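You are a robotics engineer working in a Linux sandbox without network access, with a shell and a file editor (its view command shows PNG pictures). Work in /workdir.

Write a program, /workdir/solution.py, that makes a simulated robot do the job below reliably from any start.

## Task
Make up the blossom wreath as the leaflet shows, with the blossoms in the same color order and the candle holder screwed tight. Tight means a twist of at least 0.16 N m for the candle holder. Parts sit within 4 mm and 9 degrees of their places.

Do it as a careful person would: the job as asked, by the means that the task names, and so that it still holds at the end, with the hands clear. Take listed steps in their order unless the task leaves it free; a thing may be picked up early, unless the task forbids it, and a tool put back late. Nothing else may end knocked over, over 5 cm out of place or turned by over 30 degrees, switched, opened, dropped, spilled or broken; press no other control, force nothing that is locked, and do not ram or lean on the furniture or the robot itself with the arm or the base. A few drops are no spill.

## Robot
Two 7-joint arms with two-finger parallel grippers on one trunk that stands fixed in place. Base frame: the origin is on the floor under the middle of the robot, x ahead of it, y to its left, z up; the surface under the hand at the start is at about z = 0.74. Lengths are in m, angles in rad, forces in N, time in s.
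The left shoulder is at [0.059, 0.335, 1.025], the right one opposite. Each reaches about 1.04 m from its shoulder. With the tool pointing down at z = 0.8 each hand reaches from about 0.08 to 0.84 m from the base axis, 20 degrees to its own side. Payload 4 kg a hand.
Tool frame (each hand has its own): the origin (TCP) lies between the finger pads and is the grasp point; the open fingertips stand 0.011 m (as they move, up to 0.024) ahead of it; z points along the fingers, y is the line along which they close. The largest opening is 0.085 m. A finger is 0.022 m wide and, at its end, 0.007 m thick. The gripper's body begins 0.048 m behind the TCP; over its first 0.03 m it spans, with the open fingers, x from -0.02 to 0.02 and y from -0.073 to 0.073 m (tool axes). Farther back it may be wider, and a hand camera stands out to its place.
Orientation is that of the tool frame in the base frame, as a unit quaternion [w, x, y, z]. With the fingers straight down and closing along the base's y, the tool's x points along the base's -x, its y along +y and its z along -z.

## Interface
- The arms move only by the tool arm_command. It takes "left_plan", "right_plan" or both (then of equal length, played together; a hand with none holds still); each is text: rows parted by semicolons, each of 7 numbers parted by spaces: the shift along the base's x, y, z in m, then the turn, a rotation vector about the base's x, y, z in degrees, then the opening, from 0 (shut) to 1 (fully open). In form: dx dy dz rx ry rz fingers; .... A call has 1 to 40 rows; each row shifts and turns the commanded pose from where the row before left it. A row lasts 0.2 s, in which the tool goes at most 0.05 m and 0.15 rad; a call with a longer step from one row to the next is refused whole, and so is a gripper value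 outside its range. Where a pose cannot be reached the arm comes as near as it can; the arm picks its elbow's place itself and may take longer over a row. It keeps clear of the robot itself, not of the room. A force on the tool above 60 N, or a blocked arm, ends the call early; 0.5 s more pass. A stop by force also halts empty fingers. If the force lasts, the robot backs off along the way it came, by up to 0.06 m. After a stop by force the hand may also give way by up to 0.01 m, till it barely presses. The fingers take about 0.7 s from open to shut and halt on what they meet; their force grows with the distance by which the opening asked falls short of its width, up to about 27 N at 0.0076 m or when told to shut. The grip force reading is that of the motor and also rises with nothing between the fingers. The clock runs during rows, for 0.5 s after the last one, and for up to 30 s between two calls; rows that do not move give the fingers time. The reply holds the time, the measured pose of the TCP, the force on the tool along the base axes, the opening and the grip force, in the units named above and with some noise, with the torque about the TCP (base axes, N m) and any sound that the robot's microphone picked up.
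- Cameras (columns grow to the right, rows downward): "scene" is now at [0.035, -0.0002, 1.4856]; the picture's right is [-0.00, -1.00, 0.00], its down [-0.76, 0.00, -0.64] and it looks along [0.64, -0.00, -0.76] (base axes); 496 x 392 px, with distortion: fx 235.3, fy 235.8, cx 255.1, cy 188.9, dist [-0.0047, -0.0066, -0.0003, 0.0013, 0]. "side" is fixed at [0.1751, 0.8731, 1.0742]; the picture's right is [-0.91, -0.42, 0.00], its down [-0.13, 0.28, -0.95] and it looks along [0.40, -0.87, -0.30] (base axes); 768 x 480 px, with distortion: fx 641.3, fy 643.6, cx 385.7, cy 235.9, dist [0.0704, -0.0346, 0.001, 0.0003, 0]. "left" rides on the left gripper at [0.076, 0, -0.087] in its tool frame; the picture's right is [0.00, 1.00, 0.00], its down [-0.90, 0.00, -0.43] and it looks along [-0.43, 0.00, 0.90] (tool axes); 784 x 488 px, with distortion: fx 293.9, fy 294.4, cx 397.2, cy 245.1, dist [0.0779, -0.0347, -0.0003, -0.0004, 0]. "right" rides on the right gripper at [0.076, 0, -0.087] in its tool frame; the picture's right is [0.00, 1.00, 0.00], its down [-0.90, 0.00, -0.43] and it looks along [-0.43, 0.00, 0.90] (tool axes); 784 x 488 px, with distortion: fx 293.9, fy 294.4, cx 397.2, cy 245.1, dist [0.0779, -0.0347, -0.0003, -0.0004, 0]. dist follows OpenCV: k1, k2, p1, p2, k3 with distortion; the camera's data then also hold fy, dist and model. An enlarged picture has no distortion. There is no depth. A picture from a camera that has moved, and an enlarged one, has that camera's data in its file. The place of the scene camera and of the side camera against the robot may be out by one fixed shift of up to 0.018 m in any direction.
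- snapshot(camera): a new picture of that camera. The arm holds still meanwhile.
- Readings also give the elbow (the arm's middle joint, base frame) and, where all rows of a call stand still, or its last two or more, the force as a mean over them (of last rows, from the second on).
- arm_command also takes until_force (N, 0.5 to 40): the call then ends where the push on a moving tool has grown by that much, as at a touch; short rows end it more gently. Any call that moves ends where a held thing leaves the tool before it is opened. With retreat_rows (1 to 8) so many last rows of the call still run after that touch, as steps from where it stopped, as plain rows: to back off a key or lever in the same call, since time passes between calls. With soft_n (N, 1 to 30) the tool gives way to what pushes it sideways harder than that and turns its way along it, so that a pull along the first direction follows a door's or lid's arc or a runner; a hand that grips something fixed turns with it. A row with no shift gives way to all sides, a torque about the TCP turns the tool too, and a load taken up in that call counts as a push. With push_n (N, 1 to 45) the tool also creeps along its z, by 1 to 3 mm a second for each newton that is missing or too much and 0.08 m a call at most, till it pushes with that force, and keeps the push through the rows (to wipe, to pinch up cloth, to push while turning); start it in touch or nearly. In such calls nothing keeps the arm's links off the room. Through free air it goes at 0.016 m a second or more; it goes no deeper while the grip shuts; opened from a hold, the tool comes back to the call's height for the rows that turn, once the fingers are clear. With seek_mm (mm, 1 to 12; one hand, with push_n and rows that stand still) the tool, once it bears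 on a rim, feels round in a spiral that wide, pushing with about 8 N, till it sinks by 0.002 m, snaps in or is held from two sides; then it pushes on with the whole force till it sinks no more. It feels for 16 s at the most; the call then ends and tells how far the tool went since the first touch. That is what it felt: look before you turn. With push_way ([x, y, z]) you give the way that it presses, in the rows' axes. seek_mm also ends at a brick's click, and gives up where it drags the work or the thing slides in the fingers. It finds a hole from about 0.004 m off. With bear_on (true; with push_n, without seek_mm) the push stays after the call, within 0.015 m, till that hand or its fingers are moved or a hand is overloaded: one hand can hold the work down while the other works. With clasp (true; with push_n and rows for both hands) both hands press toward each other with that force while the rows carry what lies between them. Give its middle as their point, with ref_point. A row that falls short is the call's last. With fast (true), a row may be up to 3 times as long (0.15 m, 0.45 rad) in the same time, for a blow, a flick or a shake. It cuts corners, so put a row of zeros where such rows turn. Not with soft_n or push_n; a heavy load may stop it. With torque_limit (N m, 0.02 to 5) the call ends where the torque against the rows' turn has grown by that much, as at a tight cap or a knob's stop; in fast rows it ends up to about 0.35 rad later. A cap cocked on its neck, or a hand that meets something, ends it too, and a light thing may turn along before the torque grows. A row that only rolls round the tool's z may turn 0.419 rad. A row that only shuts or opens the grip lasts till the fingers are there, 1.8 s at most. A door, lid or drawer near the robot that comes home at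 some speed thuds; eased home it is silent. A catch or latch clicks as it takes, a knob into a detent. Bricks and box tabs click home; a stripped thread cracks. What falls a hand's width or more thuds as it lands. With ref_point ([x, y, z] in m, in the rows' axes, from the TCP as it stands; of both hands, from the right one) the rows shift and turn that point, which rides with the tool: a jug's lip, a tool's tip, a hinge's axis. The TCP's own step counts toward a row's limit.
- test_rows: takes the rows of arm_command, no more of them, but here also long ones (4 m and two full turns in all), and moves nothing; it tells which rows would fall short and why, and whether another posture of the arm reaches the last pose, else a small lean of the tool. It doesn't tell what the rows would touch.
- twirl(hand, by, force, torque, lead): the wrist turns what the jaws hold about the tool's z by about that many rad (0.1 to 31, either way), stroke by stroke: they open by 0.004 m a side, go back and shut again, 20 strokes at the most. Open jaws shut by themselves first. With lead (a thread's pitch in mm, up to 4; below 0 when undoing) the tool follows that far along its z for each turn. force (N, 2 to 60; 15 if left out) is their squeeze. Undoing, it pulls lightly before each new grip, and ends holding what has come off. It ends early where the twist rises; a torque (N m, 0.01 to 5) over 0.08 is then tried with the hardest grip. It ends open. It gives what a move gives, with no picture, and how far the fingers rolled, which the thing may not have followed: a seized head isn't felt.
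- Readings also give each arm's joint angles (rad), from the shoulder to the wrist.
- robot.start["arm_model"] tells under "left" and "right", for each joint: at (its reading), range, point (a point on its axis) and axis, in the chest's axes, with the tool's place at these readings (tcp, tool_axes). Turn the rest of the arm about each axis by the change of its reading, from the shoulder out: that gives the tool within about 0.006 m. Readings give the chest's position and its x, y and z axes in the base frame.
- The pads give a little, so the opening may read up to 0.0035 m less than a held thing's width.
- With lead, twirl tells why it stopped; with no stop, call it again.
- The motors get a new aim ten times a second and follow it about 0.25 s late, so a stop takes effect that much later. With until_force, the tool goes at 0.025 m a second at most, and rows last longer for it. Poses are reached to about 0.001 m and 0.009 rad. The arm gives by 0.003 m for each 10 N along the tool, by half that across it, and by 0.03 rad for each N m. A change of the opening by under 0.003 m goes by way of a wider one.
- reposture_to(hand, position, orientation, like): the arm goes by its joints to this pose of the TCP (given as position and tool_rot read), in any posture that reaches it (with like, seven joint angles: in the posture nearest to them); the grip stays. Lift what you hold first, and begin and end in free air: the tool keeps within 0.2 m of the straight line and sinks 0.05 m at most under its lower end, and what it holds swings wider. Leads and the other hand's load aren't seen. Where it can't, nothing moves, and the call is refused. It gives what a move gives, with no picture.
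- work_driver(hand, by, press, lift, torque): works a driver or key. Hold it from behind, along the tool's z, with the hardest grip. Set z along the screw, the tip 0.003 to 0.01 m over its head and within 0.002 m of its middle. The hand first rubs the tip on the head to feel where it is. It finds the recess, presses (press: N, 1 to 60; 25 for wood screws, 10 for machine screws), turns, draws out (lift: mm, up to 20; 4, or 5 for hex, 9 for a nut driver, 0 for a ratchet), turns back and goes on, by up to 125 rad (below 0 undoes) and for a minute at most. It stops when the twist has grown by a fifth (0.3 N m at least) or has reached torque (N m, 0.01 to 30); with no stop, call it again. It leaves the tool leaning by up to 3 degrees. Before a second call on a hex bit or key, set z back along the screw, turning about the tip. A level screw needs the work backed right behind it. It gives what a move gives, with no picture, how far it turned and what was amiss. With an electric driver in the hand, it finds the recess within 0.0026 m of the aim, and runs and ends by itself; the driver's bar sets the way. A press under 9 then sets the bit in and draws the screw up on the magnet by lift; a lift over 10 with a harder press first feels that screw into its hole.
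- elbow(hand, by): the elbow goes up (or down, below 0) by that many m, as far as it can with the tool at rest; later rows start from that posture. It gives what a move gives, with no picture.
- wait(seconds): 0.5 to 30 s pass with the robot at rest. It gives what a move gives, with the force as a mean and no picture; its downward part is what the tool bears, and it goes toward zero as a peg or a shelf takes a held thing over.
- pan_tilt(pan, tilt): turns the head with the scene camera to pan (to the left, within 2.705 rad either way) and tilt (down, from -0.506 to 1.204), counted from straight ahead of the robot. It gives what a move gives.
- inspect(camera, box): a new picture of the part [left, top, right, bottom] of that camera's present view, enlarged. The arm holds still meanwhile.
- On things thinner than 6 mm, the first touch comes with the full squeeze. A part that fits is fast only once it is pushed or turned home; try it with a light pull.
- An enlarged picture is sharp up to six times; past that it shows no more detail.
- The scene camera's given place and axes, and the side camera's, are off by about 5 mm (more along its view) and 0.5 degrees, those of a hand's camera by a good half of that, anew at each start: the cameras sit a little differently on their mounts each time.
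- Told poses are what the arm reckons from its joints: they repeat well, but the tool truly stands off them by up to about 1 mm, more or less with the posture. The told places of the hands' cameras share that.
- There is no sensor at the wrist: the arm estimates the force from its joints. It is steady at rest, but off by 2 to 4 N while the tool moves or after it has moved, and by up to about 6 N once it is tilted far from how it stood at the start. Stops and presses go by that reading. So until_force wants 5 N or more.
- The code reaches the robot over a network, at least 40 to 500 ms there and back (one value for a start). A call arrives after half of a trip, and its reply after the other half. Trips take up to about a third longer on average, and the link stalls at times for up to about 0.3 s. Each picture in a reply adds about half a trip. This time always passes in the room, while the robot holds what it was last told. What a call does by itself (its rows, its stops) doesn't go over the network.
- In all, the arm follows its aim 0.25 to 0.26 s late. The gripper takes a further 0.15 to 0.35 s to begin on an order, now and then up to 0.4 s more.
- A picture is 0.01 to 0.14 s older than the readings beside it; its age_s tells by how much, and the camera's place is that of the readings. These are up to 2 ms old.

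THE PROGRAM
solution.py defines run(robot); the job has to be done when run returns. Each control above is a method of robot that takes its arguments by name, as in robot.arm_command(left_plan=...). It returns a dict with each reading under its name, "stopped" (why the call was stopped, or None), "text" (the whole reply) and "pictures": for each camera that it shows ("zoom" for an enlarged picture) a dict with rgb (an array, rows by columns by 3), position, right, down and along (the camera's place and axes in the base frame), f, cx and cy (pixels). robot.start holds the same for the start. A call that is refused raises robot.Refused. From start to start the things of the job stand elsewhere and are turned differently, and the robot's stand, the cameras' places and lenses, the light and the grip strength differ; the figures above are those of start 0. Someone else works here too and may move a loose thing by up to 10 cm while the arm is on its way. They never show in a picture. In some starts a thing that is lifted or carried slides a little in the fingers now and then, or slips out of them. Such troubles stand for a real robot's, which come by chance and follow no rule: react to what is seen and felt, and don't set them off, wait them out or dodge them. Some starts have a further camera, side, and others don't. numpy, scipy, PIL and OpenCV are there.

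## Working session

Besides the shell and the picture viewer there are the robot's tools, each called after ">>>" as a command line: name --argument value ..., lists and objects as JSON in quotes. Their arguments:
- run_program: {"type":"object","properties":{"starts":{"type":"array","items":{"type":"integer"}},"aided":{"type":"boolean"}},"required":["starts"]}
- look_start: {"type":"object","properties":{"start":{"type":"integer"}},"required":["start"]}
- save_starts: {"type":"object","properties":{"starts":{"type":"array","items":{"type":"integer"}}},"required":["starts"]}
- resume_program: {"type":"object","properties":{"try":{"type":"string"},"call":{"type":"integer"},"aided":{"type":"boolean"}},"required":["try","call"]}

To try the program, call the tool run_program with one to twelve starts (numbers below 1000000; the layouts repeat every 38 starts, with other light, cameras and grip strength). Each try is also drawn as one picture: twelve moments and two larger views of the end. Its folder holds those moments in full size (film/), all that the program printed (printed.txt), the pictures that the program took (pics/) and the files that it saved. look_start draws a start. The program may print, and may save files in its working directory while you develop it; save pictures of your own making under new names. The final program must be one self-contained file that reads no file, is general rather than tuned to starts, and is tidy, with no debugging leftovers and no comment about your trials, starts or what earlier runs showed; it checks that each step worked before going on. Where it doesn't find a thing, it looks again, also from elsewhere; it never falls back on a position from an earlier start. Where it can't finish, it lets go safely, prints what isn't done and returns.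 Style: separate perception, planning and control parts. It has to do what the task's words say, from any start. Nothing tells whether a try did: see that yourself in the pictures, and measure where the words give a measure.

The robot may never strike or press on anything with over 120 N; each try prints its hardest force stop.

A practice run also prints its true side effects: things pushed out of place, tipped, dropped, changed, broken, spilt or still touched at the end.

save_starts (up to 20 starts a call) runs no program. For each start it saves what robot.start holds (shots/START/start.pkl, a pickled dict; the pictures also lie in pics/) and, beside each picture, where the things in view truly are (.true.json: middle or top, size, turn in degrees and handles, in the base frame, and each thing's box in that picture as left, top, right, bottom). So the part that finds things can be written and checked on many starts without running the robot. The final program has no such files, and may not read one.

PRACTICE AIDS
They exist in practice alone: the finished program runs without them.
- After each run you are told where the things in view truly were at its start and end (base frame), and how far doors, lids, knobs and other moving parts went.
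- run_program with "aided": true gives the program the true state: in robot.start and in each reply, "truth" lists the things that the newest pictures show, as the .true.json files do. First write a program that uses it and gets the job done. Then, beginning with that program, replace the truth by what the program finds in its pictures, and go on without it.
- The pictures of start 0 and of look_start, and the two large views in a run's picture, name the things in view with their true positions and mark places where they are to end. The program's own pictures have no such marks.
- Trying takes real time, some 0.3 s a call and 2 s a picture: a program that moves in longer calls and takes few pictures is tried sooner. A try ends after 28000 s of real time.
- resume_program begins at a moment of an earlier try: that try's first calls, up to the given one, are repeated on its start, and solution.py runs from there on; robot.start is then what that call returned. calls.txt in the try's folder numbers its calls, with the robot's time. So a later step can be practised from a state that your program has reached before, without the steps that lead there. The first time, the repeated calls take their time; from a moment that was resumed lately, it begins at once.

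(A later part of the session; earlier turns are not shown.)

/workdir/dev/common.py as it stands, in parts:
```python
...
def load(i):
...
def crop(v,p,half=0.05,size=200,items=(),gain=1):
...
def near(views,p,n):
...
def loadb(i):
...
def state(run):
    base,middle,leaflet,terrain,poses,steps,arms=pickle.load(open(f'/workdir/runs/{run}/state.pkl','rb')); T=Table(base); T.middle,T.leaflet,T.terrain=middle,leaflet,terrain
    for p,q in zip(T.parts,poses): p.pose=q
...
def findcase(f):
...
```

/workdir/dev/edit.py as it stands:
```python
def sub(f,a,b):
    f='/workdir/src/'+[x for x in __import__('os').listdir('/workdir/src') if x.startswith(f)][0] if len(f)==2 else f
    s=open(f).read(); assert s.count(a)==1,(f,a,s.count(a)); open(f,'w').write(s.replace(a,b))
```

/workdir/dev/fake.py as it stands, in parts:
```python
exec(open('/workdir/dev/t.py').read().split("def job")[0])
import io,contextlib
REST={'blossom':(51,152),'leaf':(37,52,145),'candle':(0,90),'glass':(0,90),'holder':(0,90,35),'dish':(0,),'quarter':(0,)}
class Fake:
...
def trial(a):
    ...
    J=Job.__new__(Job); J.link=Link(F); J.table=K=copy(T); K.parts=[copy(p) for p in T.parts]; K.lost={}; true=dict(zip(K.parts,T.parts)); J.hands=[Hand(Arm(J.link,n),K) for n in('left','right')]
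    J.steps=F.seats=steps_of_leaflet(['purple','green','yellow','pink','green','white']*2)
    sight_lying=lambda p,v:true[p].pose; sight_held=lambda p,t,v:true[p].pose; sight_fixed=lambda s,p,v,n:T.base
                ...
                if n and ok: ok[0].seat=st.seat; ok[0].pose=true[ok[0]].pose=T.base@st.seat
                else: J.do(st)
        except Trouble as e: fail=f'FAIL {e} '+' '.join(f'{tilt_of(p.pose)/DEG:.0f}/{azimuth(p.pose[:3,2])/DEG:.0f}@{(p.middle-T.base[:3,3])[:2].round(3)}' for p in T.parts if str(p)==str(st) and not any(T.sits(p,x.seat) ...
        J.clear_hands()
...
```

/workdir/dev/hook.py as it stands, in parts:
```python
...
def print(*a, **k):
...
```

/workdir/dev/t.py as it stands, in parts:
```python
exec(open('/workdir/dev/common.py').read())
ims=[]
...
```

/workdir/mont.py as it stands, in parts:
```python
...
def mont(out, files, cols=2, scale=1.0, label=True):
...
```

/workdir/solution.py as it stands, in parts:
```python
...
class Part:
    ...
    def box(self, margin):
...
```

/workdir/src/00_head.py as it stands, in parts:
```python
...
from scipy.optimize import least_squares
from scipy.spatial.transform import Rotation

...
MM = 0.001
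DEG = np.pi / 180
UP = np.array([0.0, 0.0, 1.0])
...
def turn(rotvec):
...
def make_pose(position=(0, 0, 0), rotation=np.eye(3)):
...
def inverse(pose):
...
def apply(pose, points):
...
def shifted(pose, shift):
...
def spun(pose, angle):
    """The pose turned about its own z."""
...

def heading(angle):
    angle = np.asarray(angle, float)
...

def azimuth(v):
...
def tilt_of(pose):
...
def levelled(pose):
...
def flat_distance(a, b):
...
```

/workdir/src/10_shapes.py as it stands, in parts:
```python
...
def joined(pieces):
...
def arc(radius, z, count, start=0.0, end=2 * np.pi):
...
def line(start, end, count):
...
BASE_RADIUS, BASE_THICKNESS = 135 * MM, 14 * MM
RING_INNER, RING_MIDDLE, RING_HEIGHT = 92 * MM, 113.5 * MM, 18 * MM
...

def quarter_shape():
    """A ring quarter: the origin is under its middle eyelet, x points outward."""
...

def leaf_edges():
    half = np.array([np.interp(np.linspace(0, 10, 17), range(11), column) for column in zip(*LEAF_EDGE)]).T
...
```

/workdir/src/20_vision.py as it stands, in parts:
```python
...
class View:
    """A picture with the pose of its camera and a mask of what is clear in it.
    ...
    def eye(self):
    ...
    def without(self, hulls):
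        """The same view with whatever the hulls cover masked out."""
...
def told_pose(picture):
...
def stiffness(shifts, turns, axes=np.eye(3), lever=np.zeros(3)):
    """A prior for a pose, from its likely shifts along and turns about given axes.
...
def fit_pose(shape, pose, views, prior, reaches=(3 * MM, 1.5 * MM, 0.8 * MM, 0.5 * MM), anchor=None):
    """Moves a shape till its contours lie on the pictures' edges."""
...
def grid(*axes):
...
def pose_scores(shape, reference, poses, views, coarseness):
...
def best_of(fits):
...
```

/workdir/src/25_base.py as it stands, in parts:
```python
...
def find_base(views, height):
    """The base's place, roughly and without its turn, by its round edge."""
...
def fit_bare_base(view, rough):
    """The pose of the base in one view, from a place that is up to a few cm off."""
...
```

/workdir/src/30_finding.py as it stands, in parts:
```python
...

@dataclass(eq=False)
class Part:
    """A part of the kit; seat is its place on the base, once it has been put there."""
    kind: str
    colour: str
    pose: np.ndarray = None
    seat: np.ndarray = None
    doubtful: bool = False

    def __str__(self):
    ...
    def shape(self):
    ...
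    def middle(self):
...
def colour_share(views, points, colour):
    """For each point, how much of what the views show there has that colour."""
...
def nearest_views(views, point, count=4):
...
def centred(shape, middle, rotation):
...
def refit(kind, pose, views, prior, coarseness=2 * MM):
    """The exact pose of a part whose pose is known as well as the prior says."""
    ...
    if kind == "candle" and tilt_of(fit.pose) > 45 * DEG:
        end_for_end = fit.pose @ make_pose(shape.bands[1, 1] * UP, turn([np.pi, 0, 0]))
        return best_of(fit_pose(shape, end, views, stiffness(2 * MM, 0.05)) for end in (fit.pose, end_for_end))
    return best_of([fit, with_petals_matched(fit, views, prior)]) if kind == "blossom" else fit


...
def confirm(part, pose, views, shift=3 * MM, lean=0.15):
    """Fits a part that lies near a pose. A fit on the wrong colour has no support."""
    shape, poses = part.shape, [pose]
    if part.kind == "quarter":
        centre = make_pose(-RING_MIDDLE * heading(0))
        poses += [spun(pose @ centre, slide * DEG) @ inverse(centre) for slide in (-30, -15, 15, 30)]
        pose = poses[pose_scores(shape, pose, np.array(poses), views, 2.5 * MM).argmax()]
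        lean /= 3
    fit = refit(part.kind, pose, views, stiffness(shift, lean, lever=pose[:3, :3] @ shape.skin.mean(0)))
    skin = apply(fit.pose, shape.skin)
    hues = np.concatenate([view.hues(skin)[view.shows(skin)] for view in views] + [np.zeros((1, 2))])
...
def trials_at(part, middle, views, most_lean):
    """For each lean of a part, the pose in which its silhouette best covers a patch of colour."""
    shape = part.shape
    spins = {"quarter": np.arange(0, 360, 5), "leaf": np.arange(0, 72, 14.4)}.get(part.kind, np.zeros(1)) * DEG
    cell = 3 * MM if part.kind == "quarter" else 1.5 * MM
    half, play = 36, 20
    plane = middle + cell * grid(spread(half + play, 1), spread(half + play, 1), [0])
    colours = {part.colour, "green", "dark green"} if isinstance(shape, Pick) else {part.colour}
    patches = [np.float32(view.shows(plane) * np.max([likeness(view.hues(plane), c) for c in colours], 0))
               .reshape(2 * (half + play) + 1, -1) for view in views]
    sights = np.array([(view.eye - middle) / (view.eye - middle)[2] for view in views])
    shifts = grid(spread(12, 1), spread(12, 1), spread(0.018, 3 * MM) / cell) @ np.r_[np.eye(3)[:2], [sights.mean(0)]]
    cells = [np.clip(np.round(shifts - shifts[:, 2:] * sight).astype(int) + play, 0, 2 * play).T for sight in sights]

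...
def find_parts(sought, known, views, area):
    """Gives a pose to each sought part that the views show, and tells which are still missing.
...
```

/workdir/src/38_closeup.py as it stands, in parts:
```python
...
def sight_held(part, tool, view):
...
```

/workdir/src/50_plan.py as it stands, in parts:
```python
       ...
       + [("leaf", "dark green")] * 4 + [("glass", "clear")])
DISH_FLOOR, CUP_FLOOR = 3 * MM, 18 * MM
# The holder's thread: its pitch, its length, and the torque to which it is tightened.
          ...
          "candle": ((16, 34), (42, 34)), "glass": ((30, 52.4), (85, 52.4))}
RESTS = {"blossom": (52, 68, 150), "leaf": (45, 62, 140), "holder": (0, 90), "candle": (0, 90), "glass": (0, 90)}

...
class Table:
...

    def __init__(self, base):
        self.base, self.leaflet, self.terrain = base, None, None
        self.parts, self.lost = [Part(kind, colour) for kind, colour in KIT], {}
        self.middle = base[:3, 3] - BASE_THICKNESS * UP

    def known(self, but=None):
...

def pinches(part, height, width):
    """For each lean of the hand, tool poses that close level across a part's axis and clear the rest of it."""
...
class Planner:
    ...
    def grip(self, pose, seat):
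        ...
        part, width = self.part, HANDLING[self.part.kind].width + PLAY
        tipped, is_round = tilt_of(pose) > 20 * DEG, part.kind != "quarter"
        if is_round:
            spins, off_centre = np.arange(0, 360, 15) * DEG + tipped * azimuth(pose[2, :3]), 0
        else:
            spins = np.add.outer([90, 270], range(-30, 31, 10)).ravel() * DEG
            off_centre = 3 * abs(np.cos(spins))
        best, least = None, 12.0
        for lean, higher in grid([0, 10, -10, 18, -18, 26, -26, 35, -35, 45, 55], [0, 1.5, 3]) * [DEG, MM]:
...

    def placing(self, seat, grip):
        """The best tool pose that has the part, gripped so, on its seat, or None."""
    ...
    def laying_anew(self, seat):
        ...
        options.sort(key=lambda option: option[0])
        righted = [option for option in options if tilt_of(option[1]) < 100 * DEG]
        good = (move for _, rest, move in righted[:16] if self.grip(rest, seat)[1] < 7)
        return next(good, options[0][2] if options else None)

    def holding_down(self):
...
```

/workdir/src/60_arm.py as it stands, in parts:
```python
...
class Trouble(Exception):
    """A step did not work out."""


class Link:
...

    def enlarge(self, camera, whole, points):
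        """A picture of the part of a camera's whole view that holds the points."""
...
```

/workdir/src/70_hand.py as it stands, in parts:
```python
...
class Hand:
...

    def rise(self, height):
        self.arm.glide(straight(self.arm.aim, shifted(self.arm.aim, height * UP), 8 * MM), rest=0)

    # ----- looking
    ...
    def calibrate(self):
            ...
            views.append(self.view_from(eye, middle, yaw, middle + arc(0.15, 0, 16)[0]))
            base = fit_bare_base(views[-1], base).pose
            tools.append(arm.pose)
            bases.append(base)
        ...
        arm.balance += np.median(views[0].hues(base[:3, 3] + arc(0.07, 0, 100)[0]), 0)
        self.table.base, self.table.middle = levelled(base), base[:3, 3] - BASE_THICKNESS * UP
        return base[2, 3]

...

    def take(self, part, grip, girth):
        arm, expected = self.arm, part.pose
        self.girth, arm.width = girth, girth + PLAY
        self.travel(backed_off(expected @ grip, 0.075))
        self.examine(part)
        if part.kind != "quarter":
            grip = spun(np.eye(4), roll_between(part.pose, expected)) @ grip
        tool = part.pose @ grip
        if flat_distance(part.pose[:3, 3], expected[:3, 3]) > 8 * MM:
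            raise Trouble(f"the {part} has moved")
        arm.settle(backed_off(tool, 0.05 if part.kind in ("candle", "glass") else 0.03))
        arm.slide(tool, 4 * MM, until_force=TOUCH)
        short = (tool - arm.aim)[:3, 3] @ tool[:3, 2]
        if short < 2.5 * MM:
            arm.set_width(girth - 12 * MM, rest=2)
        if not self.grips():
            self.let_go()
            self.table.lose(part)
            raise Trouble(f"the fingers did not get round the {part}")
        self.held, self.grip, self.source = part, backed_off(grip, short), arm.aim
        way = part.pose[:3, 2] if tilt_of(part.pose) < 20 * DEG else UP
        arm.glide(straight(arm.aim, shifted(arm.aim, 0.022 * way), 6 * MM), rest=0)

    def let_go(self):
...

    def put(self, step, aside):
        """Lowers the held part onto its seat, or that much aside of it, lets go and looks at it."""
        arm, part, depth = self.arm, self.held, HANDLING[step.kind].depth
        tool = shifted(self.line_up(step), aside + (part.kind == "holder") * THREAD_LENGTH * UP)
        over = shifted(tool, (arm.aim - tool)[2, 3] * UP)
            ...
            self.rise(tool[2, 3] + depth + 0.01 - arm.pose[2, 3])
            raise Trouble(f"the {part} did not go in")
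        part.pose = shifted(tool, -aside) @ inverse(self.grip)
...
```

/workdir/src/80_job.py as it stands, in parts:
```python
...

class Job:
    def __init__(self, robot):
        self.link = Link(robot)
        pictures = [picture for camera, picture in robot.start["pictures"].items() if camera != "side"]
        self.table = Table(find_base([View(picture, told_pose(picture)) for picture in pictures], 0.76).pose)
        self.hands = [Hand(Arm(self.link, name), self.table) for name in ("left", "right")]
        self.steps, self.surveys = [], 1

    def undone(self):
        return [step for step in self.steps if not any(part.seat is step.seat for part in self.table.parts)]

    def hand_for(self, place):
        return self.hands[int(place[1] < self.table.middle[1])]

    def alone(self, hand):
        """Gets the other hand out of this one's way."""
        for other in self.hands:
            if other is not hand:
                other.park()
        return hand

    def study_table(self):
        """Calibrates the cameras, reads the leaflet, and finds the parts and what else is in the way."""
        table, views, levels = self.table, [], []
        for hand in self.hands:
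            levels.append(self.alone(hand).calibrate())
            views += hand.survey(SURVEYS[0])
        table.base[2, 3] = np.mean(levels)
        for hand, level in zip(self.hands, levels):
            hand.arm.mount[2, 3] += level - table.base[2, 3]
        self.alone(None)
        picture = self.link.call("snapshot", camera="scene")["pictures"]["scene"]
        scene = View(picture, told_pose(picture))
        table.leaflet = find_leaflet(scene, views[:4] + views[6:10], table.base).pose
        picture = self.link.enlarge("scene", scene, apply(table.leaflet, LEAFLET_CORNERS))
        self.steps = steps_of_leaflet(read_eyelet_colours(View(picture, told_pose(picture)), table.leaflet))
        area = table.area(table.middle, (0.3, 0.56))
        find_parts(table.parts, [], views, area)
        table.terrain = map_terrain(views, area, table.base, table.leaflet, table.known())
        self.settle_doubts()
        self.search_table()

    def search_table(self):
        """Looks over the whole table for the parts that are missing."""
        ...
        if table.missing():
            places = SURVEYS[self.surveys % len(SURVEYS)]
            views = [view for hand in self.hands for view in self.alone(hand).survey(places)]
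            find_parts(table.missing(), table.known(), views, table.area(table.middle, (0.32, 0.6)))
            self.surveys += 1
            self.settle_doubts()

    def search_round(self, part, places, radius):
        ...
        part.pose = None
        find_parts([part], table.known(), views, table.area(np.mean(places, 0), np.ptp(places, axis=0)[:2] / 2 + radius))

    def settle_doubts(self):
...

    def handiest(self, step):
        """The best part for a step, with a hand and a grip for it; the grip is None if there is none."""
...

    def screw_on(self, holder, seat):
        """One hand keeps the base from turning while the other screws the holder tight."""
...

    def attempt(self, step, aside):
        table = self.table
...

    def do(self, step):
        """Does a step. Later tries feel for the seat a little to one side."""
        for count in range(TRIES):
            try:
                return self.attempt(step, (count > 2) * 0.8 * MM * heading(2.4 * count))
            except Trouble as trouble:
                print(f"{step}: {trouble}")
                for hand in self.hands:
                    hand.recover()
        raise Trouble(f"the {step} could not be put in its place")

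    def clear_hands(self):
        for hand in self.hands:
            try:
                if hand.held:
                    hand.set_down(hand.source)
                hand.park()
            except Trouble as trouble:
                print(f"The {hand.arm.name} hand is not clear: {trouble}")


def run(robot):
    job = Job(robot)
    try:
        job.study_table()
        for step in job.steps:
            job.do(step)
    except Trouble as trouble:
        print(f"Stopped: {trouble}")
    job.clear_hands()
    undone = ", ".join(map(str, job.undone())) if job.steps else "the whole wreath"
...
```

```bash
cd /workdir && cp dev/t.py dev/t_old.py; git -C /workdir status >/dev/null 2>&1 || echo nogit; cat > dev/t2.py <<'E'
exec(open('dev/edit.py').read())
sub('00','''def heading(angle):''','''def upended(pose, height):
    """The pose turned upside down about the point at that height on its z."""
    return pose @ make_pose(2 * height * UP, turn([np.pi, 0, 0]))


def heading(angle):''')
sub('00','''from scipy.spatial.transform''','''from scipy.spatial.distance import cdist
from scipy.spatial.transform''')
sub('30','''        end_for_end = fit.pose @ make_pose(shape.bands[1, 1] * UP, turn([np.pi, 0, 0]))
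        return best_of(fit_pose(shape, end, views, stiffness(2 * MM, 0.05)) for end in (fit.pose, end_for_end))
''','''        return best_of(fit_pose(shape, end, views, stiffness(2 * MM, 0.05))
                       for end in (fit.pose, upended(fit.pose, shape.bands[1, 1] / 2)))
''')
sub('50','''RESTS = {''','''RESTS = {''')
sub('50','''

@dataclass(eq=False)
class Step:
    """A part that is to go onto its seat, given in the frame of the base."""
    kind: str
    colour: str
    seat: np.ndarray
''','''# An upturned part is gripped as if it were upended about a height on its axis: that height, and its width there.
UNDERSIDES = {kind: np.array(sizes) * MM for kind, sizes in {
    "quarter": (9, 43.5), "dish": (6, 60.2), "holder": (23, 42.2), "leaf": (18.3, 5.8), "blossom": (23.8, 5.8)}.items()}


@dataclass(eq=False)
class Step:
    """A part that is to go onto its seat, given in the frame of the base; jams counts how often it didn't go in."""
    kind: str
    colour: str
    seat: np.ndarray
    jams: int = 0
''')
sub('50','''def pinches(''','''def spins_on(kind):
    """The sides from which a kind of part can be gripped."""
    return DEG * (np.add.outer([90, 270], range(-30, 31, 10)).ravel() if kind == "quarter" else np.arange(0, 360, 15))


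def pinches(''')
sub('50','''        tipped, is_round = tilt_of(pose) > 20 * DEG, part.kind != "quarter"
        if is_round:
            spins, off_centre = np.arange(0, 360, 15) * DEG + tipped * azimuth(pose[2, :3]), 0
        else:
            spins = np.add.outer([90, 270], range(-30, 31, 10)).ravel() * DEG
            off_centre = 3 * abs(np.cos(spins))
''','''        tipped, is_round = tilt_of(pose) > 20 * DEG, part.kind != "quarter"
        spins = spins_on(part.kind) + (tipped and is_round) * azimuth(pose[2, :3])
        off_centre = 0 if is_round else 3 * abs(np.cos(spins))
''')
sub('50','''    def placing(self''','''    def taking(self, pose, seat):
        """A grip on the part in a pose, from below if it is upturned: the tool's pose on it, its width, the cost."""
        if tilt_of(pose) > 115 * DEG and self.part.kind in UNDERSIDES:
            height, width = UNDERSIDES[self.part.kind]
            grip, cost = self.grip(upended(pose, height), seat)
            return grip if grip is None else upended(np.eye(4), height) @ grip, width, cost + 3
        grip, cost = self.grip(pose, seat)
        return grip, HANDLING[self.part.kind].width, cost

    def placing(self''')
sub('50','''        righted = [option for option in options if tilt_of(option[1]) < 100 * DEG]
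        good = (move for _, rest, move in righted[:16] if self.grip(rest, seat)[1] < 7)
        return next(good, options[0][2] if options else None)
''','''        good = (move for _, rest, move in options[:16] if self.taking(rest, seat)[2] < 7)
        return next(good, options[0][2] if options else None)

    def taking_over(self, giver, held_by, seat):
        """The pose in mid-air in which the other hand best offers the part, and this hand's grip on it; or None."""
        part, table = self.part, self.table
        fingers = hand_cloud(round((HANDLING[part.kind].width + PLAY) / MM))[0]
        grips = [grip for grip in (hand_on(part.kind, spin) for spin in spins_on(part.kind))
                 if cdist(apply(grip, fingers), apply(held_by, fingers)).min() > 8 * MM
                 and self.placing(seat, grip) is not None]
        if not grips:
            return None
        poses = np.array([centred(part.shape, [ahead, table.middle[1], table.middle[2] + height],
                                  turn([-self.side * 90 * DEG, 0, 0]) @ turn(UP * spin * DEG))
                          for ahead, height, spin in grid((0.34, 0.42), (0.27,), range(0, 360, 20))])
        offering = giver.chain.postures(poses @ held_by, table.strip(giver.side))[1]
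        costs = self.chain.postures(poses[:, None] @ np.array(grips) @ make_pose(-0.04 * UP), table.strip(self.side))[1]
        costs = costs.reshape(len(poses), -1) + offering[:, None] + 30 * flat_distance(np.array(grips)[:, :3, 3], 0)
        pose, grip = np.unravel_index(costs.argmin(), costs.shape)
        return (poses[pose], grips[grip]) if np.isfinite(costs.min()) else None
''')
sub('60','''    """A step did not work out."""
''','''    """Something did not work out, but may at another try."""


class Stuck(Exception):
    """The job can't be finished."""
''')
sub('70','''    def take(self, part, grip, girth):
        arm, expected = self.arm, part.pose
''','''    def examine_held(self):
        """Takes the exact pose of the part between the fingers."""
        arm, part = self.arm, self.held
        if not self.grips():
            raise Trouble(f"the {part} has slipped from the fingers")
        part.pose = arm.pose @ inverse(self.grip)
        pose = sight_held(part, arm.pose, self.look_at(part.box(0.015), part))
        if pose is not None:
            part.pose, self.grip = pose, inverse(pose) @ arm.pose

    def grasp(self, part, grip, girth):
        arm, expected = self.arm, part.pose
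''')
sub('70','''        way = part.pose[:3, 2] if tilt_of(part.pose) < 20 * DEG else UP
        arm.glide(straight(arm.aim, shifted(arm.aim, 0.022 * way), 6 * MM), rest=0)
''','''
    def take(self, part, grip, girth):
        self.grasp(part, grip, girth)
        self.rise(0.022, part.pose[:3, 2] if tilt_of(part.pose) < 20 * DEG else UP)

    def take_over(self, giver, seat):
        """Takes a part by its top from the other hand, which holds it from below."""
        part, source = giver.held, giver.source @ inverse(giver.grip)
        meeting = self.planner(part).taking_over(giver.planner(part), giver.grip, seat)
        if meeting is None:
            giver.set_down(giver.source)
            raise Trouble(f"the {part} can't be passed from hand to hand")
        pose, grip = meeting
        giver.travel(pose @ giver.grip)
        giver.examine_held()
        self.grasp(part, grip, HANDLING[part.kind].width)
        self.source = upended(source, UNDERSIDES[part.kind][0]) @ self.grip
        giver.let_go()
        giver.park()
''')
sub('70','''    def rise(self, height):
        self.arm.glide(straight(self.arm.aim, shifted(self.arm.aim, height * UP), 8 * MM), rest=0)
''','''    def rise(self, height, way=UP):
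        self.arm.glide(straight(self.arm.aim, shifted(self.arm.aim, height * way), 8 * MM), rest=0)
''')
sub('70','''        if not self.grips():
            raise Trouble(f"the {part} has slipped from the fingers")
        part.pose = arm.pose @ inverse(self.grip)
        held = sight_held(part, arm.pose, self.look_at(part.box(0.015), part))
        if held is not None:
            part.pose, self.grip = held, inverse(held) @ arm.pose
        view =''','''        self.examine_held()
        view =''')
sub('70','''    def put(self, step, aside):
        """Lowers the held part onto its seat, or that much aside of it, lets go and looks at it."""
        arm, part, depth = self.arm, self.held, HANDLING[step.kind].depth
''','''    def put(self, step):
        """Lowers the held part onto its seat, lets go and looks at it. After jams it feels a little to one side."""
        arm, part, depth = self.arm, self.held, HANDLING[step.kind].depth
        aside = (step.jams > 1) * 0.8 * MM * heading(2.4 * step.jams)
''')
sub('70','''            raise Trouble(f"the {part} did not go in")''','''            step.jams += 1
            raise Trouble(f"the {part} did not go in")''')
sub('70','''            base = fit_bare_base(views[-1], base).pose
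''','''            fit = fit_bare_base(views[-1], base)
            if fit.support < 0.3:
                raise Trouble("the base is not where it was seen")
            base = fit.pose
''')
s=open('src/80_job.py').read()
a=s.index('class Job:'); b=s.index('    def search_table')
s=s[:a]+'''class Job:
    def __init__(self, robot):
        self.link, self.table = Link(robot), Table()
        self.hands = [Hand(Arm(self.link, name), self.table) for name in ("left", "right")]
        self.steps, self.surveys = [], 0

    def undone(self):
        return [step for step in self.steps if not any(part.seat is step.seat for part in self.table.parts)]

    def hand_for(self, place):
        return self.hands[int(place[1] < self.table.middle[1])]

    def other(self, hand):
        return self.hands[self.hands[0] is hand]

    def alone(self, hand):
        """Gets the other hand out of this one's way."""
        self.other(hand).park()
        return hand

    def persist(self, aim, action, *arguments):
        """Tries an action till it works."""
        for _ in range(TRIES):
            try:
                for hand in self.hands:
                    hand.recover()
                return action(*arguments)
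            except Trouble as trouble:
                print(f"Trying to {aim}: {trouble}")
        raise Stuck(f"all tries to {aim} have failed")

    # ----- finding things

    def locate_base(self):
        """Finds the base roughly, with the head turned or the hands moved aside if need be."""
        pan, tilt = self.link.robot.start["head pan, tilt"]
        for aside in (0.4, -0.4, 0):
            base = find_base([self.link.view(camera) for camera in ("scene", "left", "right")], 0.76)
            self.table.set_base(base.pose)
            if base.support > 0.15:
                return
            self.link.call("pan_tilt", pan=pan + aside, tilt=tilt)
            for hand in self.hands:
                hand.park()
        raise Stuck("the base is not to be seen")

    def read_leaflet(self, views):
        """Finds the leaflet and reads the order of the colours, with the scene camera or else with a hand's."""
        table = self.table
        for hand in self.hands:
            hand.park()
        scene = self.link.view("scene")
        table.leaflet = find_leaflet(scene, views, table.base).pose
        corners, plan = apply(table.leaflet, LEAFLET_CORNERS), apply(table.leaflet, PLAN_MIDDLE)
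        picture = self.link.enlarge("scene", scene, corners)
        colours = read_eyelet_colours(View(picture, told_pose(picture)), table.leaflet)
        if colours is None:
            hand = self.hand_for(plan)
            view = hand.view_from(plan + [-0.2, 0, 0.3], plan, -hand.arm.side * 90 * DEG, corners)
            colours = read_eyelet_colours(view, table.leaflet)
        if colours is None:
            raise Trouble("the leaflet can't be read")
        self.steps = steps_of_leaflet(colours)

    def study_table(self):
        """Calibrates the cameras, reads the leaflet, and finds the parts and what else is in the way."""
        table, halves, levels = self.table, [], []
        self.locate_base()
        for hand in self.hands:
            levels.append(self.alone(hand).calibrate())
            halves.append(hand.survey(SURVEYS[0]))
        table.base[2, 3] = np.mean(levels)
        for hand, level in zip(self.hands, levels):
            hand.arm.mount[2, 3] += level - table.base[2, 3]
        self.read_leaflet(halves[0][:4] + halves[1][:4])
        views, area = halves[0] + halves[1], table.area(table.middle, (0.3, 0.56))
        find_parts(table.missing(), table.known(), views, area)
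        table.terrain = map_terrain(views, area, table.base, table.leaflet, table.known())
        self.settle_doubts()
        self.search_table()

'''+s[b:]
s=s.replace('''            places = SURVEYS[self.surveys % len(SURVEYS)]
''','''            self.surveys += 1
            places = SURVEYS[self.surveys % len(SURVEYS)]
''').replace('''            self.surveys += 1
            self.settle_doubts()''','''            self.settle_doubts()''')
s=s.replace('''        find_parts([part], table.known(), views, table.area(np.mean(places, 0), np.ptp(places, axis=0)[:2] / 2 + radius))
''','''        area = table.area(np.mean(places, 0), np.ptp(places, axis=0)[:2] / 2 + radius)
        find_parts([part], table.known(), views, area)
''')
a=s.index('    def handiest'); b=s.index('    def screw_on')
s=s[:a]+'''    # ----- putting the wreath together

    def handiest(self, step):
        """The best part for a step, with a hand, a grip and its width; the grip is None if there is none."""
        table = self.table
        for _ in range(2 * len(SURVEYS)):
            if not table.loose(step):
                self.search_table()
        if not table.loose(step):
            raise Stuck(f"no {step} is to be seen")
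        options = [(part, hand, *hand.planner(part).taking(part.pose, step.seat))
                   for part in table.loose(step) for hand in self.hands
                   if hand.arm.side * (part.middle - table.middle)[1] > -0.1]
        return min(options, key=lambda each: each[4] + 0.5 * (each[1] is not self.hand_for(each[0].middle)))[:4]

    def fetch(self, step):
        """Takes a part for a step, after laying it anew if it lies badly. Gives the hand that holds it."""
        for round_ in range(4):
            part, hand, grip, width = self.handiest(step)
            if grip is not None:
                self.alone(hand).take(part, grip, width)
                return hand
            move = hand.planner(part).laying_anew(step.seat) if round_ else None
            if move is None:
                self.table.lose(part)
            else:
                self.alone(hand).take(part, *move[:2])
                hand.set_down(move[2])
            self.search_lost()
        raise Trouble(f"the {step} can't be gripped as it lies")

'''+s[b:]
a=s.index('    def attempt'); b=s.index('    def clear_hands')
s=s[:a]+'''    def do(self, step):
        """Does what is left to do of a step."""
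        table = self.table

        def sitting():
            return [part for part in table.loose(step) if table.sits(part, step.seat)]

        holding = [hand for hand in self.hands if hand.held]
        if not holding:
            self.search_lost()
        if holding or not sitting():
            hand = self.alone(holding[0]) if holding else self.fetch(step)
            if tilt_of(hand.grip) < 90 * DEG and step.kind in UNDERSIDES:
                giver, hand = hand, self.other(hand)
                hand.take_over(giver, step.seat)
            hand.put(step)
        if not sitting():
            raise Trouble(f"the {step} does not sit right")
        part = sitting()[0]
        if step.kind == "holder":
            self.screw_on(part, step.seat)
        part.seat = step.seat

'''+s[b:]
s=s.replace('''        job.study_table()
        for step in job.steps:
            job.do(step)
    except Trouble as trouble:
        print(f"Stopped: {trouble}")
''','''        job.persist("study the table", job.study_table)
        for step in job.steps:
            job.persist(f"seat the {step}", job.do, step)
    except Stuck as reason:
        print(f"Stopped: {reason}")
''')
open('src/80_job.py','w').write(s)
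sub('50','''    def __init__(self, base):
        self.base, self.leaflet, self.terrain = base, None, None
        self.parts, self.lost = [Part(kind, colour) for kind, colour in KIT], {}
        self.middle = base[:3, 3] - BASE_THICKNESS * UP
''','''    def __init__(self):
        self.base = self.middle = self.leaflet = self.terrain = None
        self.parts, self.lost = [Part(kind, colour) for kind, colour in KIT], {}

    def set_base(self, base):
        """Takes the spot under the base as the table's middle."""
        self.base, self.middle = levelled(base), base[:3, 3] - BASE_THICKNESS * UP
''')
sub('70','''        self.table.base, self.table.middle = levelled(base), base[:3, 3] - BASE_THICKNESS * UP
''','''        self.table.set_base(base)
''')
sub('60','''    def enlarge(self''','''    def view(self, camera):
        picture = self.call("snapshot", camera=camera)["pictures"][camera]
        return View(picture, told_pose(picture))

    def enlarge(self''')
sub('dev/common.py','T=Table(base); T.middle','T=Table(); T.base=base; T.middle')
E
python dev/t2.py; head -20 dev/t_old.py | cut -c1-250; grep -n "def setup" -A8 dev/*.py | cut -c1-260| head -30; python - <<'E'
import pickle
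s=pickle.load(open('/workdir/shots/0/start.pkl','rb')); print(list(s))
E
```

```text
nogit
exec(open('/workdir/dev/common.py').read())
ims=[]
for f,c in (('026_start3/0354',(0.516,-0.108,0.768)),('026_start3/0433',(0.346,0.001,0.777)),('026_start10/0123',(0.383,0.252,0.769))):
    S,K,V,A,tr=findcase(f'runs/{f}_find.pkl')
    for v in near(V,c,2):
        im=crop(v,c,0.08,330,(),1.3); ims.append(im)
        l=np.log(cv2.GaussianBlur(v.rgb,(0,0),1.0).astype(np.float32)+5); h=l[...,::2]-l[...,1:2]-v.balance
        w=copy(v); w.rgb=cv2.applyColorMap(np.uint8(np.clip((h[...,0]+0.8)/0.8,0,1)*255),cv2.COLORMAP_JET)[...,::-1]; ims.append(crop(w,c,0.08,330))
mont('v/a.png',ims,4)
['stopped', 'text', 'clock', 'left_position', 'left_tool_rot', 'left_contact_force', 'left_ft_torque', 'left_opening', 'left_gripper_force', 'left_joint angles', 'left_elbow', 'right_position', 'right_tool_rot', 'right_contact_force', 'right_ft_torque', 'right_opening', 'right_gripper_force', 'right_joint angles', 'right_elbow', 'chest position', 'chest axes', 'head pan, tilt', 'pictures', 'arm_model']
```

```bash
cd /workdir && cat >> dev/common.py <<'E'
def setup(i):
    f=f'/workdir/data/setup{i}.pkl'
    if not os.path.exists(f):
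        d=loadb(i); T=Table(); T.set_base(d['left_base']); T.leaflet=pickle.load(open('data/leaflet.pkl','rb'))[i]; F=list(pickle.load(open('data/found.pkl','rb'))[i])
        for p in T.parts:
            k=[n for n,x in enumerate(F) if x[0]==p.kind and x[1].split()[-1]==p.colour.split()[-1]][0]; p.pose=F.pop(k)[2]
        T.terrain=map_terrain(d['left_survey']+d['right_survey'],T.area(T.middle,(0.3,0.56)),T.base,T.leaflet,T.known())
        pickle.dump((T.base,T.middle,T.leaflet,T.terrain,[p.pose for p in T.parts]),open(f,'wb'))
    T=Table(); T.base,T.middle,T.leaflet,T.terrain,P=pickle.load(open(f,'rb'))
    for p,q in zip(T.parts,P): p.pose=q
    class R: pass
    r=R(); r.start=pickle.load(open(f'/workdir/shots/{i}/start.pkl','rb')); link=Link(r)
    return T,[Arm(link,n) for n in('left','right')]
E
cat > dev/t2.py <<'E'
exec(open('dev/edit.py').read())
sub('dev/fake.py','''exec(open('/workdir/dev/t.py').read().split("def job")[0])''','''exec(open('/workdir/dev/common.py').read())
from multiprocessing import Pool''')
sub('dev/fake.py',"['purple','green','yellow','pink','green','white']","['purple','dark green','yellow','pink','dark green','white']")
sub('dev/fake.py',"else: J.do(st)","else: J.persist(str(st),J.do,st)")
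sub('dev/fake.py',"except Trouble as e","except (Trouble,Stuck) as e")
sub('dev/fake.py',"'holder':(0,90,35),'dish':(0,),'quarter':(0,)}","'holder':(0,90,35,180),'dish':(0,180),'quarter':(0,180)}\nif os.environ.get('UP'): REST={k:v[-1:] for k,v in REST.items()}")
sub('50','''        self.base = self.middle = self.leaflet = self.terrain = None
        self.parts, self.lost = [Part(kind, colour) for kind, colour in KIT], {}
''','''        self.base = self.middle = self.leaflet = self.terrain = None
        self.parts, self.lost = [Part(kind, colour) for kind, colour in KIT], {}
        self.set_base(make_pose(STRAIGHT_AHEAD))
''')
sub('50','''DISH_FLOOR, CUP_FLOOR =''','''# A point in front of the robot at about the height of the base, by which the hands move till that is found.
STRAIGHT_AHEAD = (0.4, 0.0, 0.76)
DISH_FLOOR, CUP_FLOOR =''')
sub('80','''"right")], 0.76)
            self.table.set_base(base.pose)
            if base.support > 0.15:
                return
''','''"right")], STRAIGHT_AHEAD[2])
            if base.support > 0.15:
                return self.table.set_base(base.pose)
''')
E
python dev/t2.py; cat > dev/t.py <<'E'
exec(open('/workdir/dev/common.py').read())
for i in range(20):
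    s=pickle.load(open(f'shots/{i}/start.pkl','rb')); V=[View(p,told_pose(p)) for c,p in s['pictures'].items() if c!='side']; f=find_base(V,0.76); d=loadb(i)
    blind=find_base([v.without([d['left_base'][:3,3]+arc(0.15,0,24)[0]]) for v in V],0.76)
    print(i,f'{f.support:.2f} blind {blind.support:.2f}',((f.pose-d['left_base'])[:3,3]/MM).round(),[round(float(fit_bare_base(v,d['left_base']).support),2) for v in d['left_cal']+d['right_cal']],round(float(fit_bare_base(d['left_cal'][0],shifted(d['left_base'],[0,0.09,0])).support),2), read_eyelet_colours(d['leaflet'],pickle.load(open('data/leaflet.pkl','rb'))[i])[:6],flush=True)
E
python dev/t.py; cat v/find_test.txt
```

```text
Traceback (most recent call last):
  File "/workdir/dev/t.py", line 5, in <module>
    print(i,f'{f.support:.2f} blind {blind.support:.2f}',((f.pose-d['left_base'])[:3,3]/MM).round(),[round(float(fit_bare_base(v,d['left_base']).support),2) for v in d['left_cal']+d['right_cal']],round(float(fit_bare_base(d['left_cal'][0],shifted(d['left_base'],[0,0.09,0])).support),2), read_eyelet_colours(d['leaflet'],pickle.load(open('data/leaflet.pkl','rb'))[i])[:6],flush=True)
                                                                                                                                                                                                                                                                                                ~~~~~~~~~~~~~~~~~~~^^^^^^^^^^^^^^^^^^^^^^^^^^^^^^^^^^^^^^^^^^^^^^^^^^^^^^^^^^^^
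  File "/workdir/src/35_leaflet.py", line 32, in read_eyelet_colours
    paper = np.median(view.hues(apply(leaflet, PLAN_MIDDLE + arc(0.048, 0, 60)[0] @ onto_sheet)), 0)
                      ~~~~~~~~~^^^^^^^^^^^^^^^^^^^^^^^^^^^^^^^^^^^^^^^^^^^^^^^^^^^^^^^^^^^^^^^^^
  File "/workdir/src/20_vision.py", line 74, in hues
    return light[..., ::2] - light[..., 1:2] - np.float32(self.balance)
                                                          ^^^^^^^^^^^^
AttributeError: 'View' object has no attribute 'balance'
```

```bash
cd /workdir && sed -i "s/d=loadb(i)$/d=loadb(i); d['leaflet'].balance=0./" dev/t.py && python dev/t.py; cat v/find_test.txt
```

```text
0 0.51 blind 0.22 [-5. -3. -2.] [0.83, 0.83, 0.85, 0.84, 0.85, 0.84, 0.84, 0.85] 0.08 ['purple', 'dark green', 'yellow', 'pink', 'dark green', 'white']
1 0.55 blind 0.23 [-5. -2. -3.] [0.85, 0.85, 0.86, 0.84, 0.81, 0.78, 0.78, 0.79] 0.06 ['purple', 'dark green', 'yellow', 'pink', 'dark green', 'white']
2 0.51 blind 0.25 [ 1.  5. -2.] [0.79, 0.77, 0.8, 0.78, 0.84, 0.81, 0.81, 0.82] 0.05 ['purple', 'dark green', 'yellow', 'pink', 'dark green', 'white']
3 0.52 blind 0.24 [ 4.  6. -2.] [0.79, 0.77, 0.8, 0.79, 0.81, 0.78, 0.79, 0.8] 0.03 ['purple', 'dark green', 'yellow', 'pink', 'dark green', 'white']
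4 0.64 blind 0.25 [-3. -4. -2.] [0.83, 0.82, 0.84, 0.82, 0.76, 0.72, 0.73, 0.74] 0.04 ['purple', 'dark green', 'yellow', 'pink', 'dark green', 'white']
5 0.67 blind 0.21 [ 1. -5. -2.] [0.84, 0.84, 0.84, 0.82, 0.84, 0.8, 0.81, 0.82] 0.03 ['purple', 'dark green', 'yellow', 'pink', 'dark green', 'white']
6 0.53 blind 0.27 [ 5.  5. -2.] [0.82, 0.81, 0.83, 0.83, 0.8, 0.76, 0.76, 0.79] 0.04 ['purple', 'dark green', 'yellow', 'pink', 'dark green', 'white']
7 0.55 blind 0.24 [-4. -3. -2.] [0.84, 0.83, 0.85, 0.83, 0.83, 0.81, 0.81, 0.82] 0.05 ['purple', 'dark green', 'yellow', 'pink', 'dark green', 'white']
8 0.67 blind 0.28 [ 0. -4. -1.] [0.87, 0.86, 0.87, 0.86, 0.8, 0.75, 0.77, 0.78] 0.06 ['purple', 'dark green', 'yellow', 'pink', 'dark green', 'white']
9 0.64 blind 0.26 [-2.  0. -2.] [0.79, 0.78, 0.82, 0.8, 0.77, 0.74, 0.74, 0.75] 0.03 ['purple', 'dark green', 'yellow', 'pink', 'dark green', 'white']
10 0.63 blind 0.22 [-1.  1. -2.] [0.81, 0.81, 0.83, 0.82, 0.85, 0.82, 0.81, 0.83] 0.06 ['purple', 'dark green', 'yellow', 'pink', 'dark green', 'white']
11 0.54 blind 0.24 [-1. -1. -3.] [0.74, 0.72, 0.77, 0.74, 0.76, 0.73, 0.73, 0.74] 0.03 ['purple', 'dark green', 'yellow', 'pink', 'dark green', 'white']
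12 0.63 blind 0.26 [ 4. -0. -1.] [0.84, 0.82, 0.83, 0.83, 0.84, 0.82, 0.82, 0.83] 0.04 ['purple', 'dark green', 'yellow', 'pink', 'dark green', 'white']
13 0.65 blind 0.24 [-2. -1. -2.] [0.86, 0.84, 0.88, 0.87, 0.85, 0.81, 0.81, 0.83] 0.06 ['purple', 'dark green', 'yellow', 'pink', 'dark green', 'white']
14 0.62 blind 0.28 [ 1. -1. -2.] [0.84, 0.83, 0.84, 0.83, 0.86, 0.83, 0.84, 0.85] 0.03 ['purple', 'dark green', 'yellow', 'pink', 'dark green', 'white']
15 0.53 blind 0.26 [-4.  5. -2.] [0.77, 0.76, 0.8, 0.79, 0.85, 0.82, 0.82, 0.83] 0.04 ['purple', 'dark green', 'yellow', 'pink', 'dark green', 'white']
16 0.63 blind 0.24 [ 3. -1. -4.] [0.85, 0.83, 0.84, 0.84, 0.84, 0.8, 0.8, 0.81] 0.05 ['purple', 'dark green', 'yellow', 'pink', 'dark green', 'white']
17 0.47 blind 0.27 [-2.  0. -2.] [0.85, 0.83, 0.86, 0.83, 0.83, 0.8, 0.8, 0.82] 0.04 ['purple', 'dark green', 'yellow', 'pink', 'dark green', 'white']
18 0.62 blind 0.26 [-8. -0. -2.] [0.83, 0.81, 0.84, 0.81, 0.84, 0.81, 0.83, 0.84] 0.04 ['purple', 'dark green', 'yellow', 'pink', 'dark green', 'white']
19 0.48 blind 0.28 [-3. -3. -2.] [0.81, 0.8, 0.83, 0.81, 0.85, 0.82, 0.83, 0.84] 0.06 ['purple', 'dark green', 'yellow', 'pink', 'dark green', 'white']
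```

```bash
cd /workdir && sed -i 's/base.support > 0.15/base.support > 0.33/' src/80_job.py && sed -i 's/if fit.support < 0.3:/if fit.support < 0.45:/' src/70_hand.py && cat > dev/t.py <<'E'
exec(open('/workdir/dev/common.py').read())
S,K,V,A,tr=findcase('runs/026_start3/0067_find.pkl'); p=S[0]
mont('v/a.png',[crop(v,p.middle,0.1,660,[(p.shape,p.pose)][:k],1.3) for k,v in enumerate(near(V,p.middle,2))],2)
E
python dev/t.py; cat v/find_test.txt
```

```text
(no output)
```

View /workdir/v/a.png

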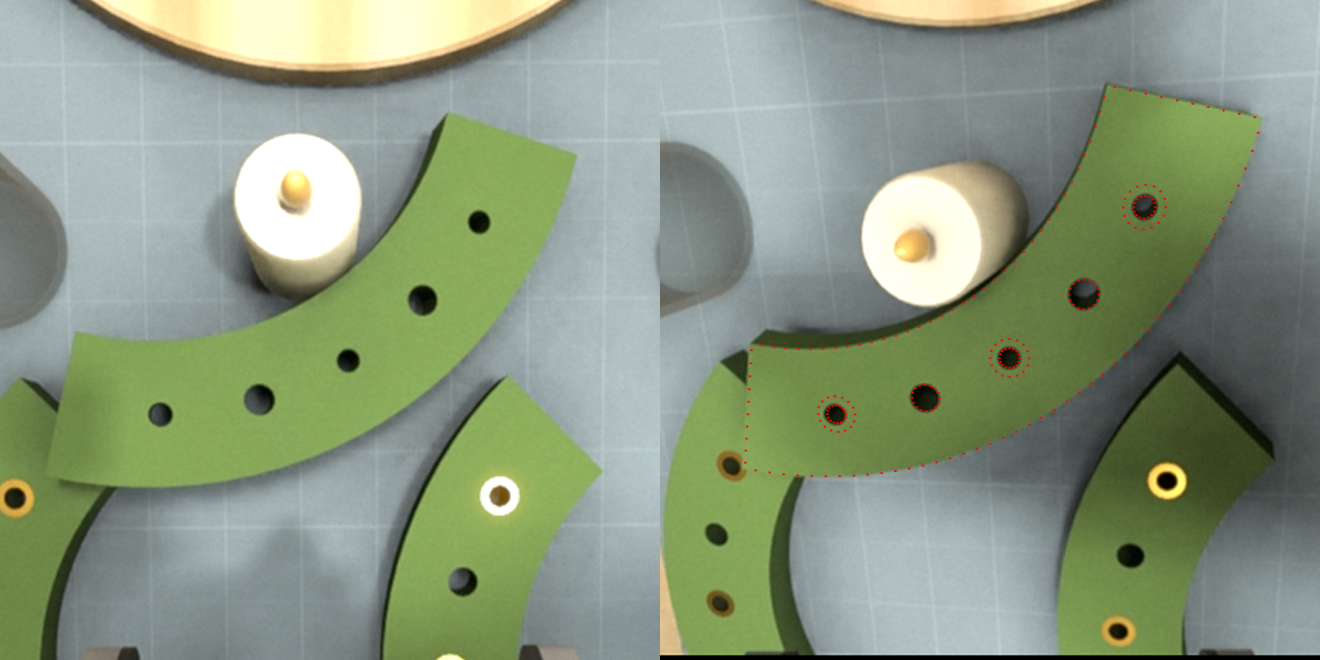

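```bash
cd /workdir && cat > dev/t2.py <<'E'
exec(open('dev/edit.py').read())
s=open('src/10_shapes.py').read()
a=s.index('def quarter_shape'); b=s.index('def leaf_edges')
s=s[:a]+'''class Quarter(Wire):
    """A ring quarter: the origin is under its middle eyelet, x points outward. Only its top shows the eyelets."""

    def __init__(self):
        top = RING_HEIGHT * UP - RING_MIDDLE * heading(0)

        def circles(angles, radius):
            points, tangents = arc(radius * MM, 0, 16)
            return joined((points + RING_MIDDLE * heading(angle * DEG), tangents) for angle in angles)

        pieces = [arc(RING_INNER, 0, 36, -44 * DEG, 44 * DEG), arc(BASE_RADIUS, 0, 44, -44 * DEG, 44 * DEG)]
        pieces += [line(RING_INNER * way, BASE_RADIUS * way, 10) for way in heading([-44.53 * DEG, 44.53 * DEG])]
        pieces += [circles((-15, 15), 4.4), circles((-30, 0, 30), 3.05), circles((-30, 0, 30), 6.0)]
        hulls = [np.array([top + r * heading((start + a) * DEG) - z * UP
                           for r in (RING_INNER, BASE_RADIUS) for a in (0, 7.5, 15) for z in (0, RING_HEIGHT)])
                 for start in range(-45, 45, 15)]
        skin = np.concatenate([arc(RING_MIDDLE + r * MM, 0, 14, -43 * DEG, 43 * DEG)[0] for r in (-15, 15)])
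        super().__init__([(points + top, tangents) for points, tangents in pieces], hulls, skin + top)
        self.eyelets = circles((-30, 0, 30), 4.7)[0] + top

    def contours(self, eye):
        points, tangents, seen = super().contours(eye)
        from_below = eye[2] < RING_HEIGHT / 2
        seen[-len(self.eyelets):] = not from_below
        return points - from_below * RING_HEIGHT * UP, tangents, seen


'''+s[b:]
s=s.replace('quarter_shape()','Quarter()')
open('src/10_shapes.py','w').write(s)
sub('30','''    shape, poses = part.shape, [pose]
    if part.kind == "quarter":
        centre = make_pose(-RING_MIDDLE * heading(0))
        poses += [spun(pose @ centre, slide * DEG) @ inverse(centre) for slide in (-30, -15, 15, 30)]
        pose = poses[pose_scores(shape, pose, np.array(poses), views, 2.5 * MM).argmax()]
        lean /= 3
    fit = refit(part.kind, pose, views, stiffness(shift, lean, lever=pose[:3, :3] @ shape.skin.mean(0)))
''','''    shape = part.shape
    if part.kind == "quarter":
        pose = pose if tilt_of(pose) < 90 * DEG else upended(pose, RING_HEIGHT / 2)
        centre = make_pose(-RING_MIDDLE * heading(0))
        poses = np.array([spun(pose @ centre, slide * DEG) @ inverse(centre) for slide in (0, -30, -15, 15, 30)])
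        pose = poses[pose_scores(shape, pose, poses, views, 2.5 * MM).argmax()]
        lean /= 3
    fit = refit(part.kind, pose, views, stiffness(shift, lean, lever=pose[:3, :3] @ shape.skin.mean(0)))
    if part.kind == "quarter" and colour_share(views, apply(fit.pose, shape.eyelets), "green").mean() > 0.55:
        fit = fit_pose(shape, upended(fit.pose, RING_HEIGHT / 2), views, stiffness(MM, 0.02), (0.5 * MM,))
''')
sub('70','''        part, source = giver.held, giver.source @ inverse(giver.grip)
        meeting = self.planner(part).taking_over(giver.planner(part), giver.grip, seat)
''','''        part, planner = giver.held, self.planner(giver.held)
        meeting = planner.taking_over(giver.planner(part), giver.grip, seat)
''')
sub('70','''        self.source = upended(source, UNDERSIDES[part.kind][0]) @ self.grip
''','''        self.source = planner.placing(seat, grip)
''')
E
python dev/t2.py; cat v/find_test.txt; cat > dev/t.py <<'E'
exec(open('/workdir/dev/common.py').read())
for n in (31,60,67):
    S,K,V,A,tr=findcase(f'runs/026_start3/{n:04d}_find.pkl'); p=findcase('runs/026_start3/0067_find.pkl')[0][0]; print(colour_share(nearest_views(V,p.middle),apply(p.pose,p.shape.eyelets),'green').mean(), confirm(p,p.pose,nearest_views(V,p.middle)).support)
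F=pickle.load(open('data/found.pkl','rb'))
print([round(float(max(colour_share(nearest_views(V,P[:3,3]),apply(P,p.shape.eyelets),'green').mean() for k,c,P in F[i] if k=='quarter')),2) for i in range(20) for d in [loadb(i)] for V in [d['left_survey']+d['right_survey']]])
E
python dev/t.py
```

```text
0.9998795277708595 0.8610452989332331
0.9998521084443984 0.7752261917664871
0.9999445730677654 0.7532987115244477
[0.01, 0.01, 0.01, 0.01, 0.01, 0.01, 0.01, 0.01, 0.01, 0.01, 0.02, 0.01, 0.01, 0.02, 0.01, 0.01, 0.01, 0.01, 0.01, 0.01]
```

```bash
cd /workdir; while pgrep -f find_test >/dev/null; do sleep 5; done; cat v/find_test.txt
```

```text
0|qu 87 86 87 86|di 63|ho 72|ca 70|gl 59|ye 78 79|pi 81 80|pu 76 75|wh 75 38/64|le 73 74 76 MISS 136s
1|qu 79 80 79 78|di 56/11|ho 76|ca 60|gl 61|ye 75 74|pi 72 77|pu 78 45/53|wh 77 74|le 70 69 71 74 79s
2|qu 84 87 86 82|di 58|ho 70|ca 72|gl 58|ye 73 69/52|pi 64 79|pu 66 76|wh 62 62|le 64 72 67 68 177s
3|qu 85 88 88 84|di 54/13|ho 67|ca 72|gl 62|ye 74 74|pi 66/5 76|pu 74 71|wh 71 71|le 68 68 67 71 142s
4|qu 87 84 86 82|di 60|ho 70|ca 56|gl 56|ye 72 73|pi 70 74|pu 75 72|wh 70 68|le 64 69 69 64 77s
5|qu 85 89 88 87|di 57/13|ho 73|ca 63|gl 62|ye 76 78|pi 73 65|pu 76 70|wh 74 73|le 74 69 75 72 89s
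6|qu 86 90 89 90|di 58|ho 57/56|ca 72|gl 52|ye 75 69|pi 70 71/52|pu 70 69|wh 66 65|le 69 70 69 58/38 86s
7|qu 86 90 88 81|di 65|ho 69|ca 73|gl 58|ye 77 76|pi 71 76|pu 80 77|wh 77 74|le 71 75 72 74 53s
8|qu 79 77 78 78|di 62|ho 54|ca 68|gl 59|ye 72 76|pi 74 73/42|pu 71 69|wh 68 66|le 64 69 72/12 68/13 80s
9|qu 83 89 88 85|di 53/14|ho 72|ca 73|gl 62|ye 72 76|pi 76 74|pu 76 74|wh 71 69|le 67 68 72 70 104s
10|qu 89 85 88 89|di 61|ho 70|ca 71|gl 65|ye 73 75|pi 72 77|pu 76 75|wh 74 76|le 66 71 75 61/50 85s
11|qu 80 79 80 78|di 54|ho 63|ca 65|gl 46|ye 69 69|pi 68 66|pu 63/6 70|wh 76 70|le 69 62 65 62 62s
12|qu 91 91 91 87|di 55/13|ho 77|ca 76|gl 62|ye 72 56|pi 66 67|pu 66 81|wh 65 62|le 57 65 70 61 97s
13|qu 84 83 85 81|di 66|ho 75|ca 71|gl 63|ye 74 69|pi 74 70|pu 67 46/52|wh 68 68|le 69 67 64 67 120s
14|qu 88 87 88 85|di 60|ho 60/56|ca 74|gl 64|ye 79 78|pi 82 75|pu 74 79|wh 74 78|le 74 77 78 74 109s
15|qu 84 82 82 83|di 58|ho 66|ca 57|gl 53|ye 76 78|pi 77 78|pu 78 79|wh 80 78|le 78 74 75 77 63s
16|qu 81 83 79 83|di 57|ho 68|ca 66|gl 54|ye 78 77|pi 79 80|pu 74 74|wh 71 75|le 71 71 75 73 51s
17|qu 89 90 89 86|di 65|ho 76|ca 76|gl 65|ye 77 78|pi 69 80|pu 72 81|wh 75 71|le 73 71 74 74 61s
18|qu 90 89 89 86|di 62|ho 72|ca 70|gl 61|ye 72 49|pi 75 72|pu 78 77|wh 75 68|le 69 78 70 77 109s
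19|qu 91 89 90 88|di 63|ho 68|ca 74|gl 62|ye 75 49|pi 80 68|pu 76 77|wh 78 72|le 70 72 71 74/36 110s
white [-0.1418  0.0943] [-0.0998  0.2096]
pink [0.295 0.411] [0.3789 0.4521]
yellow [-0.01  -0.609] [ 0.0417 -0.4531]
purple [0.0638 0.69  ] [0.1149 0.772 ]
```

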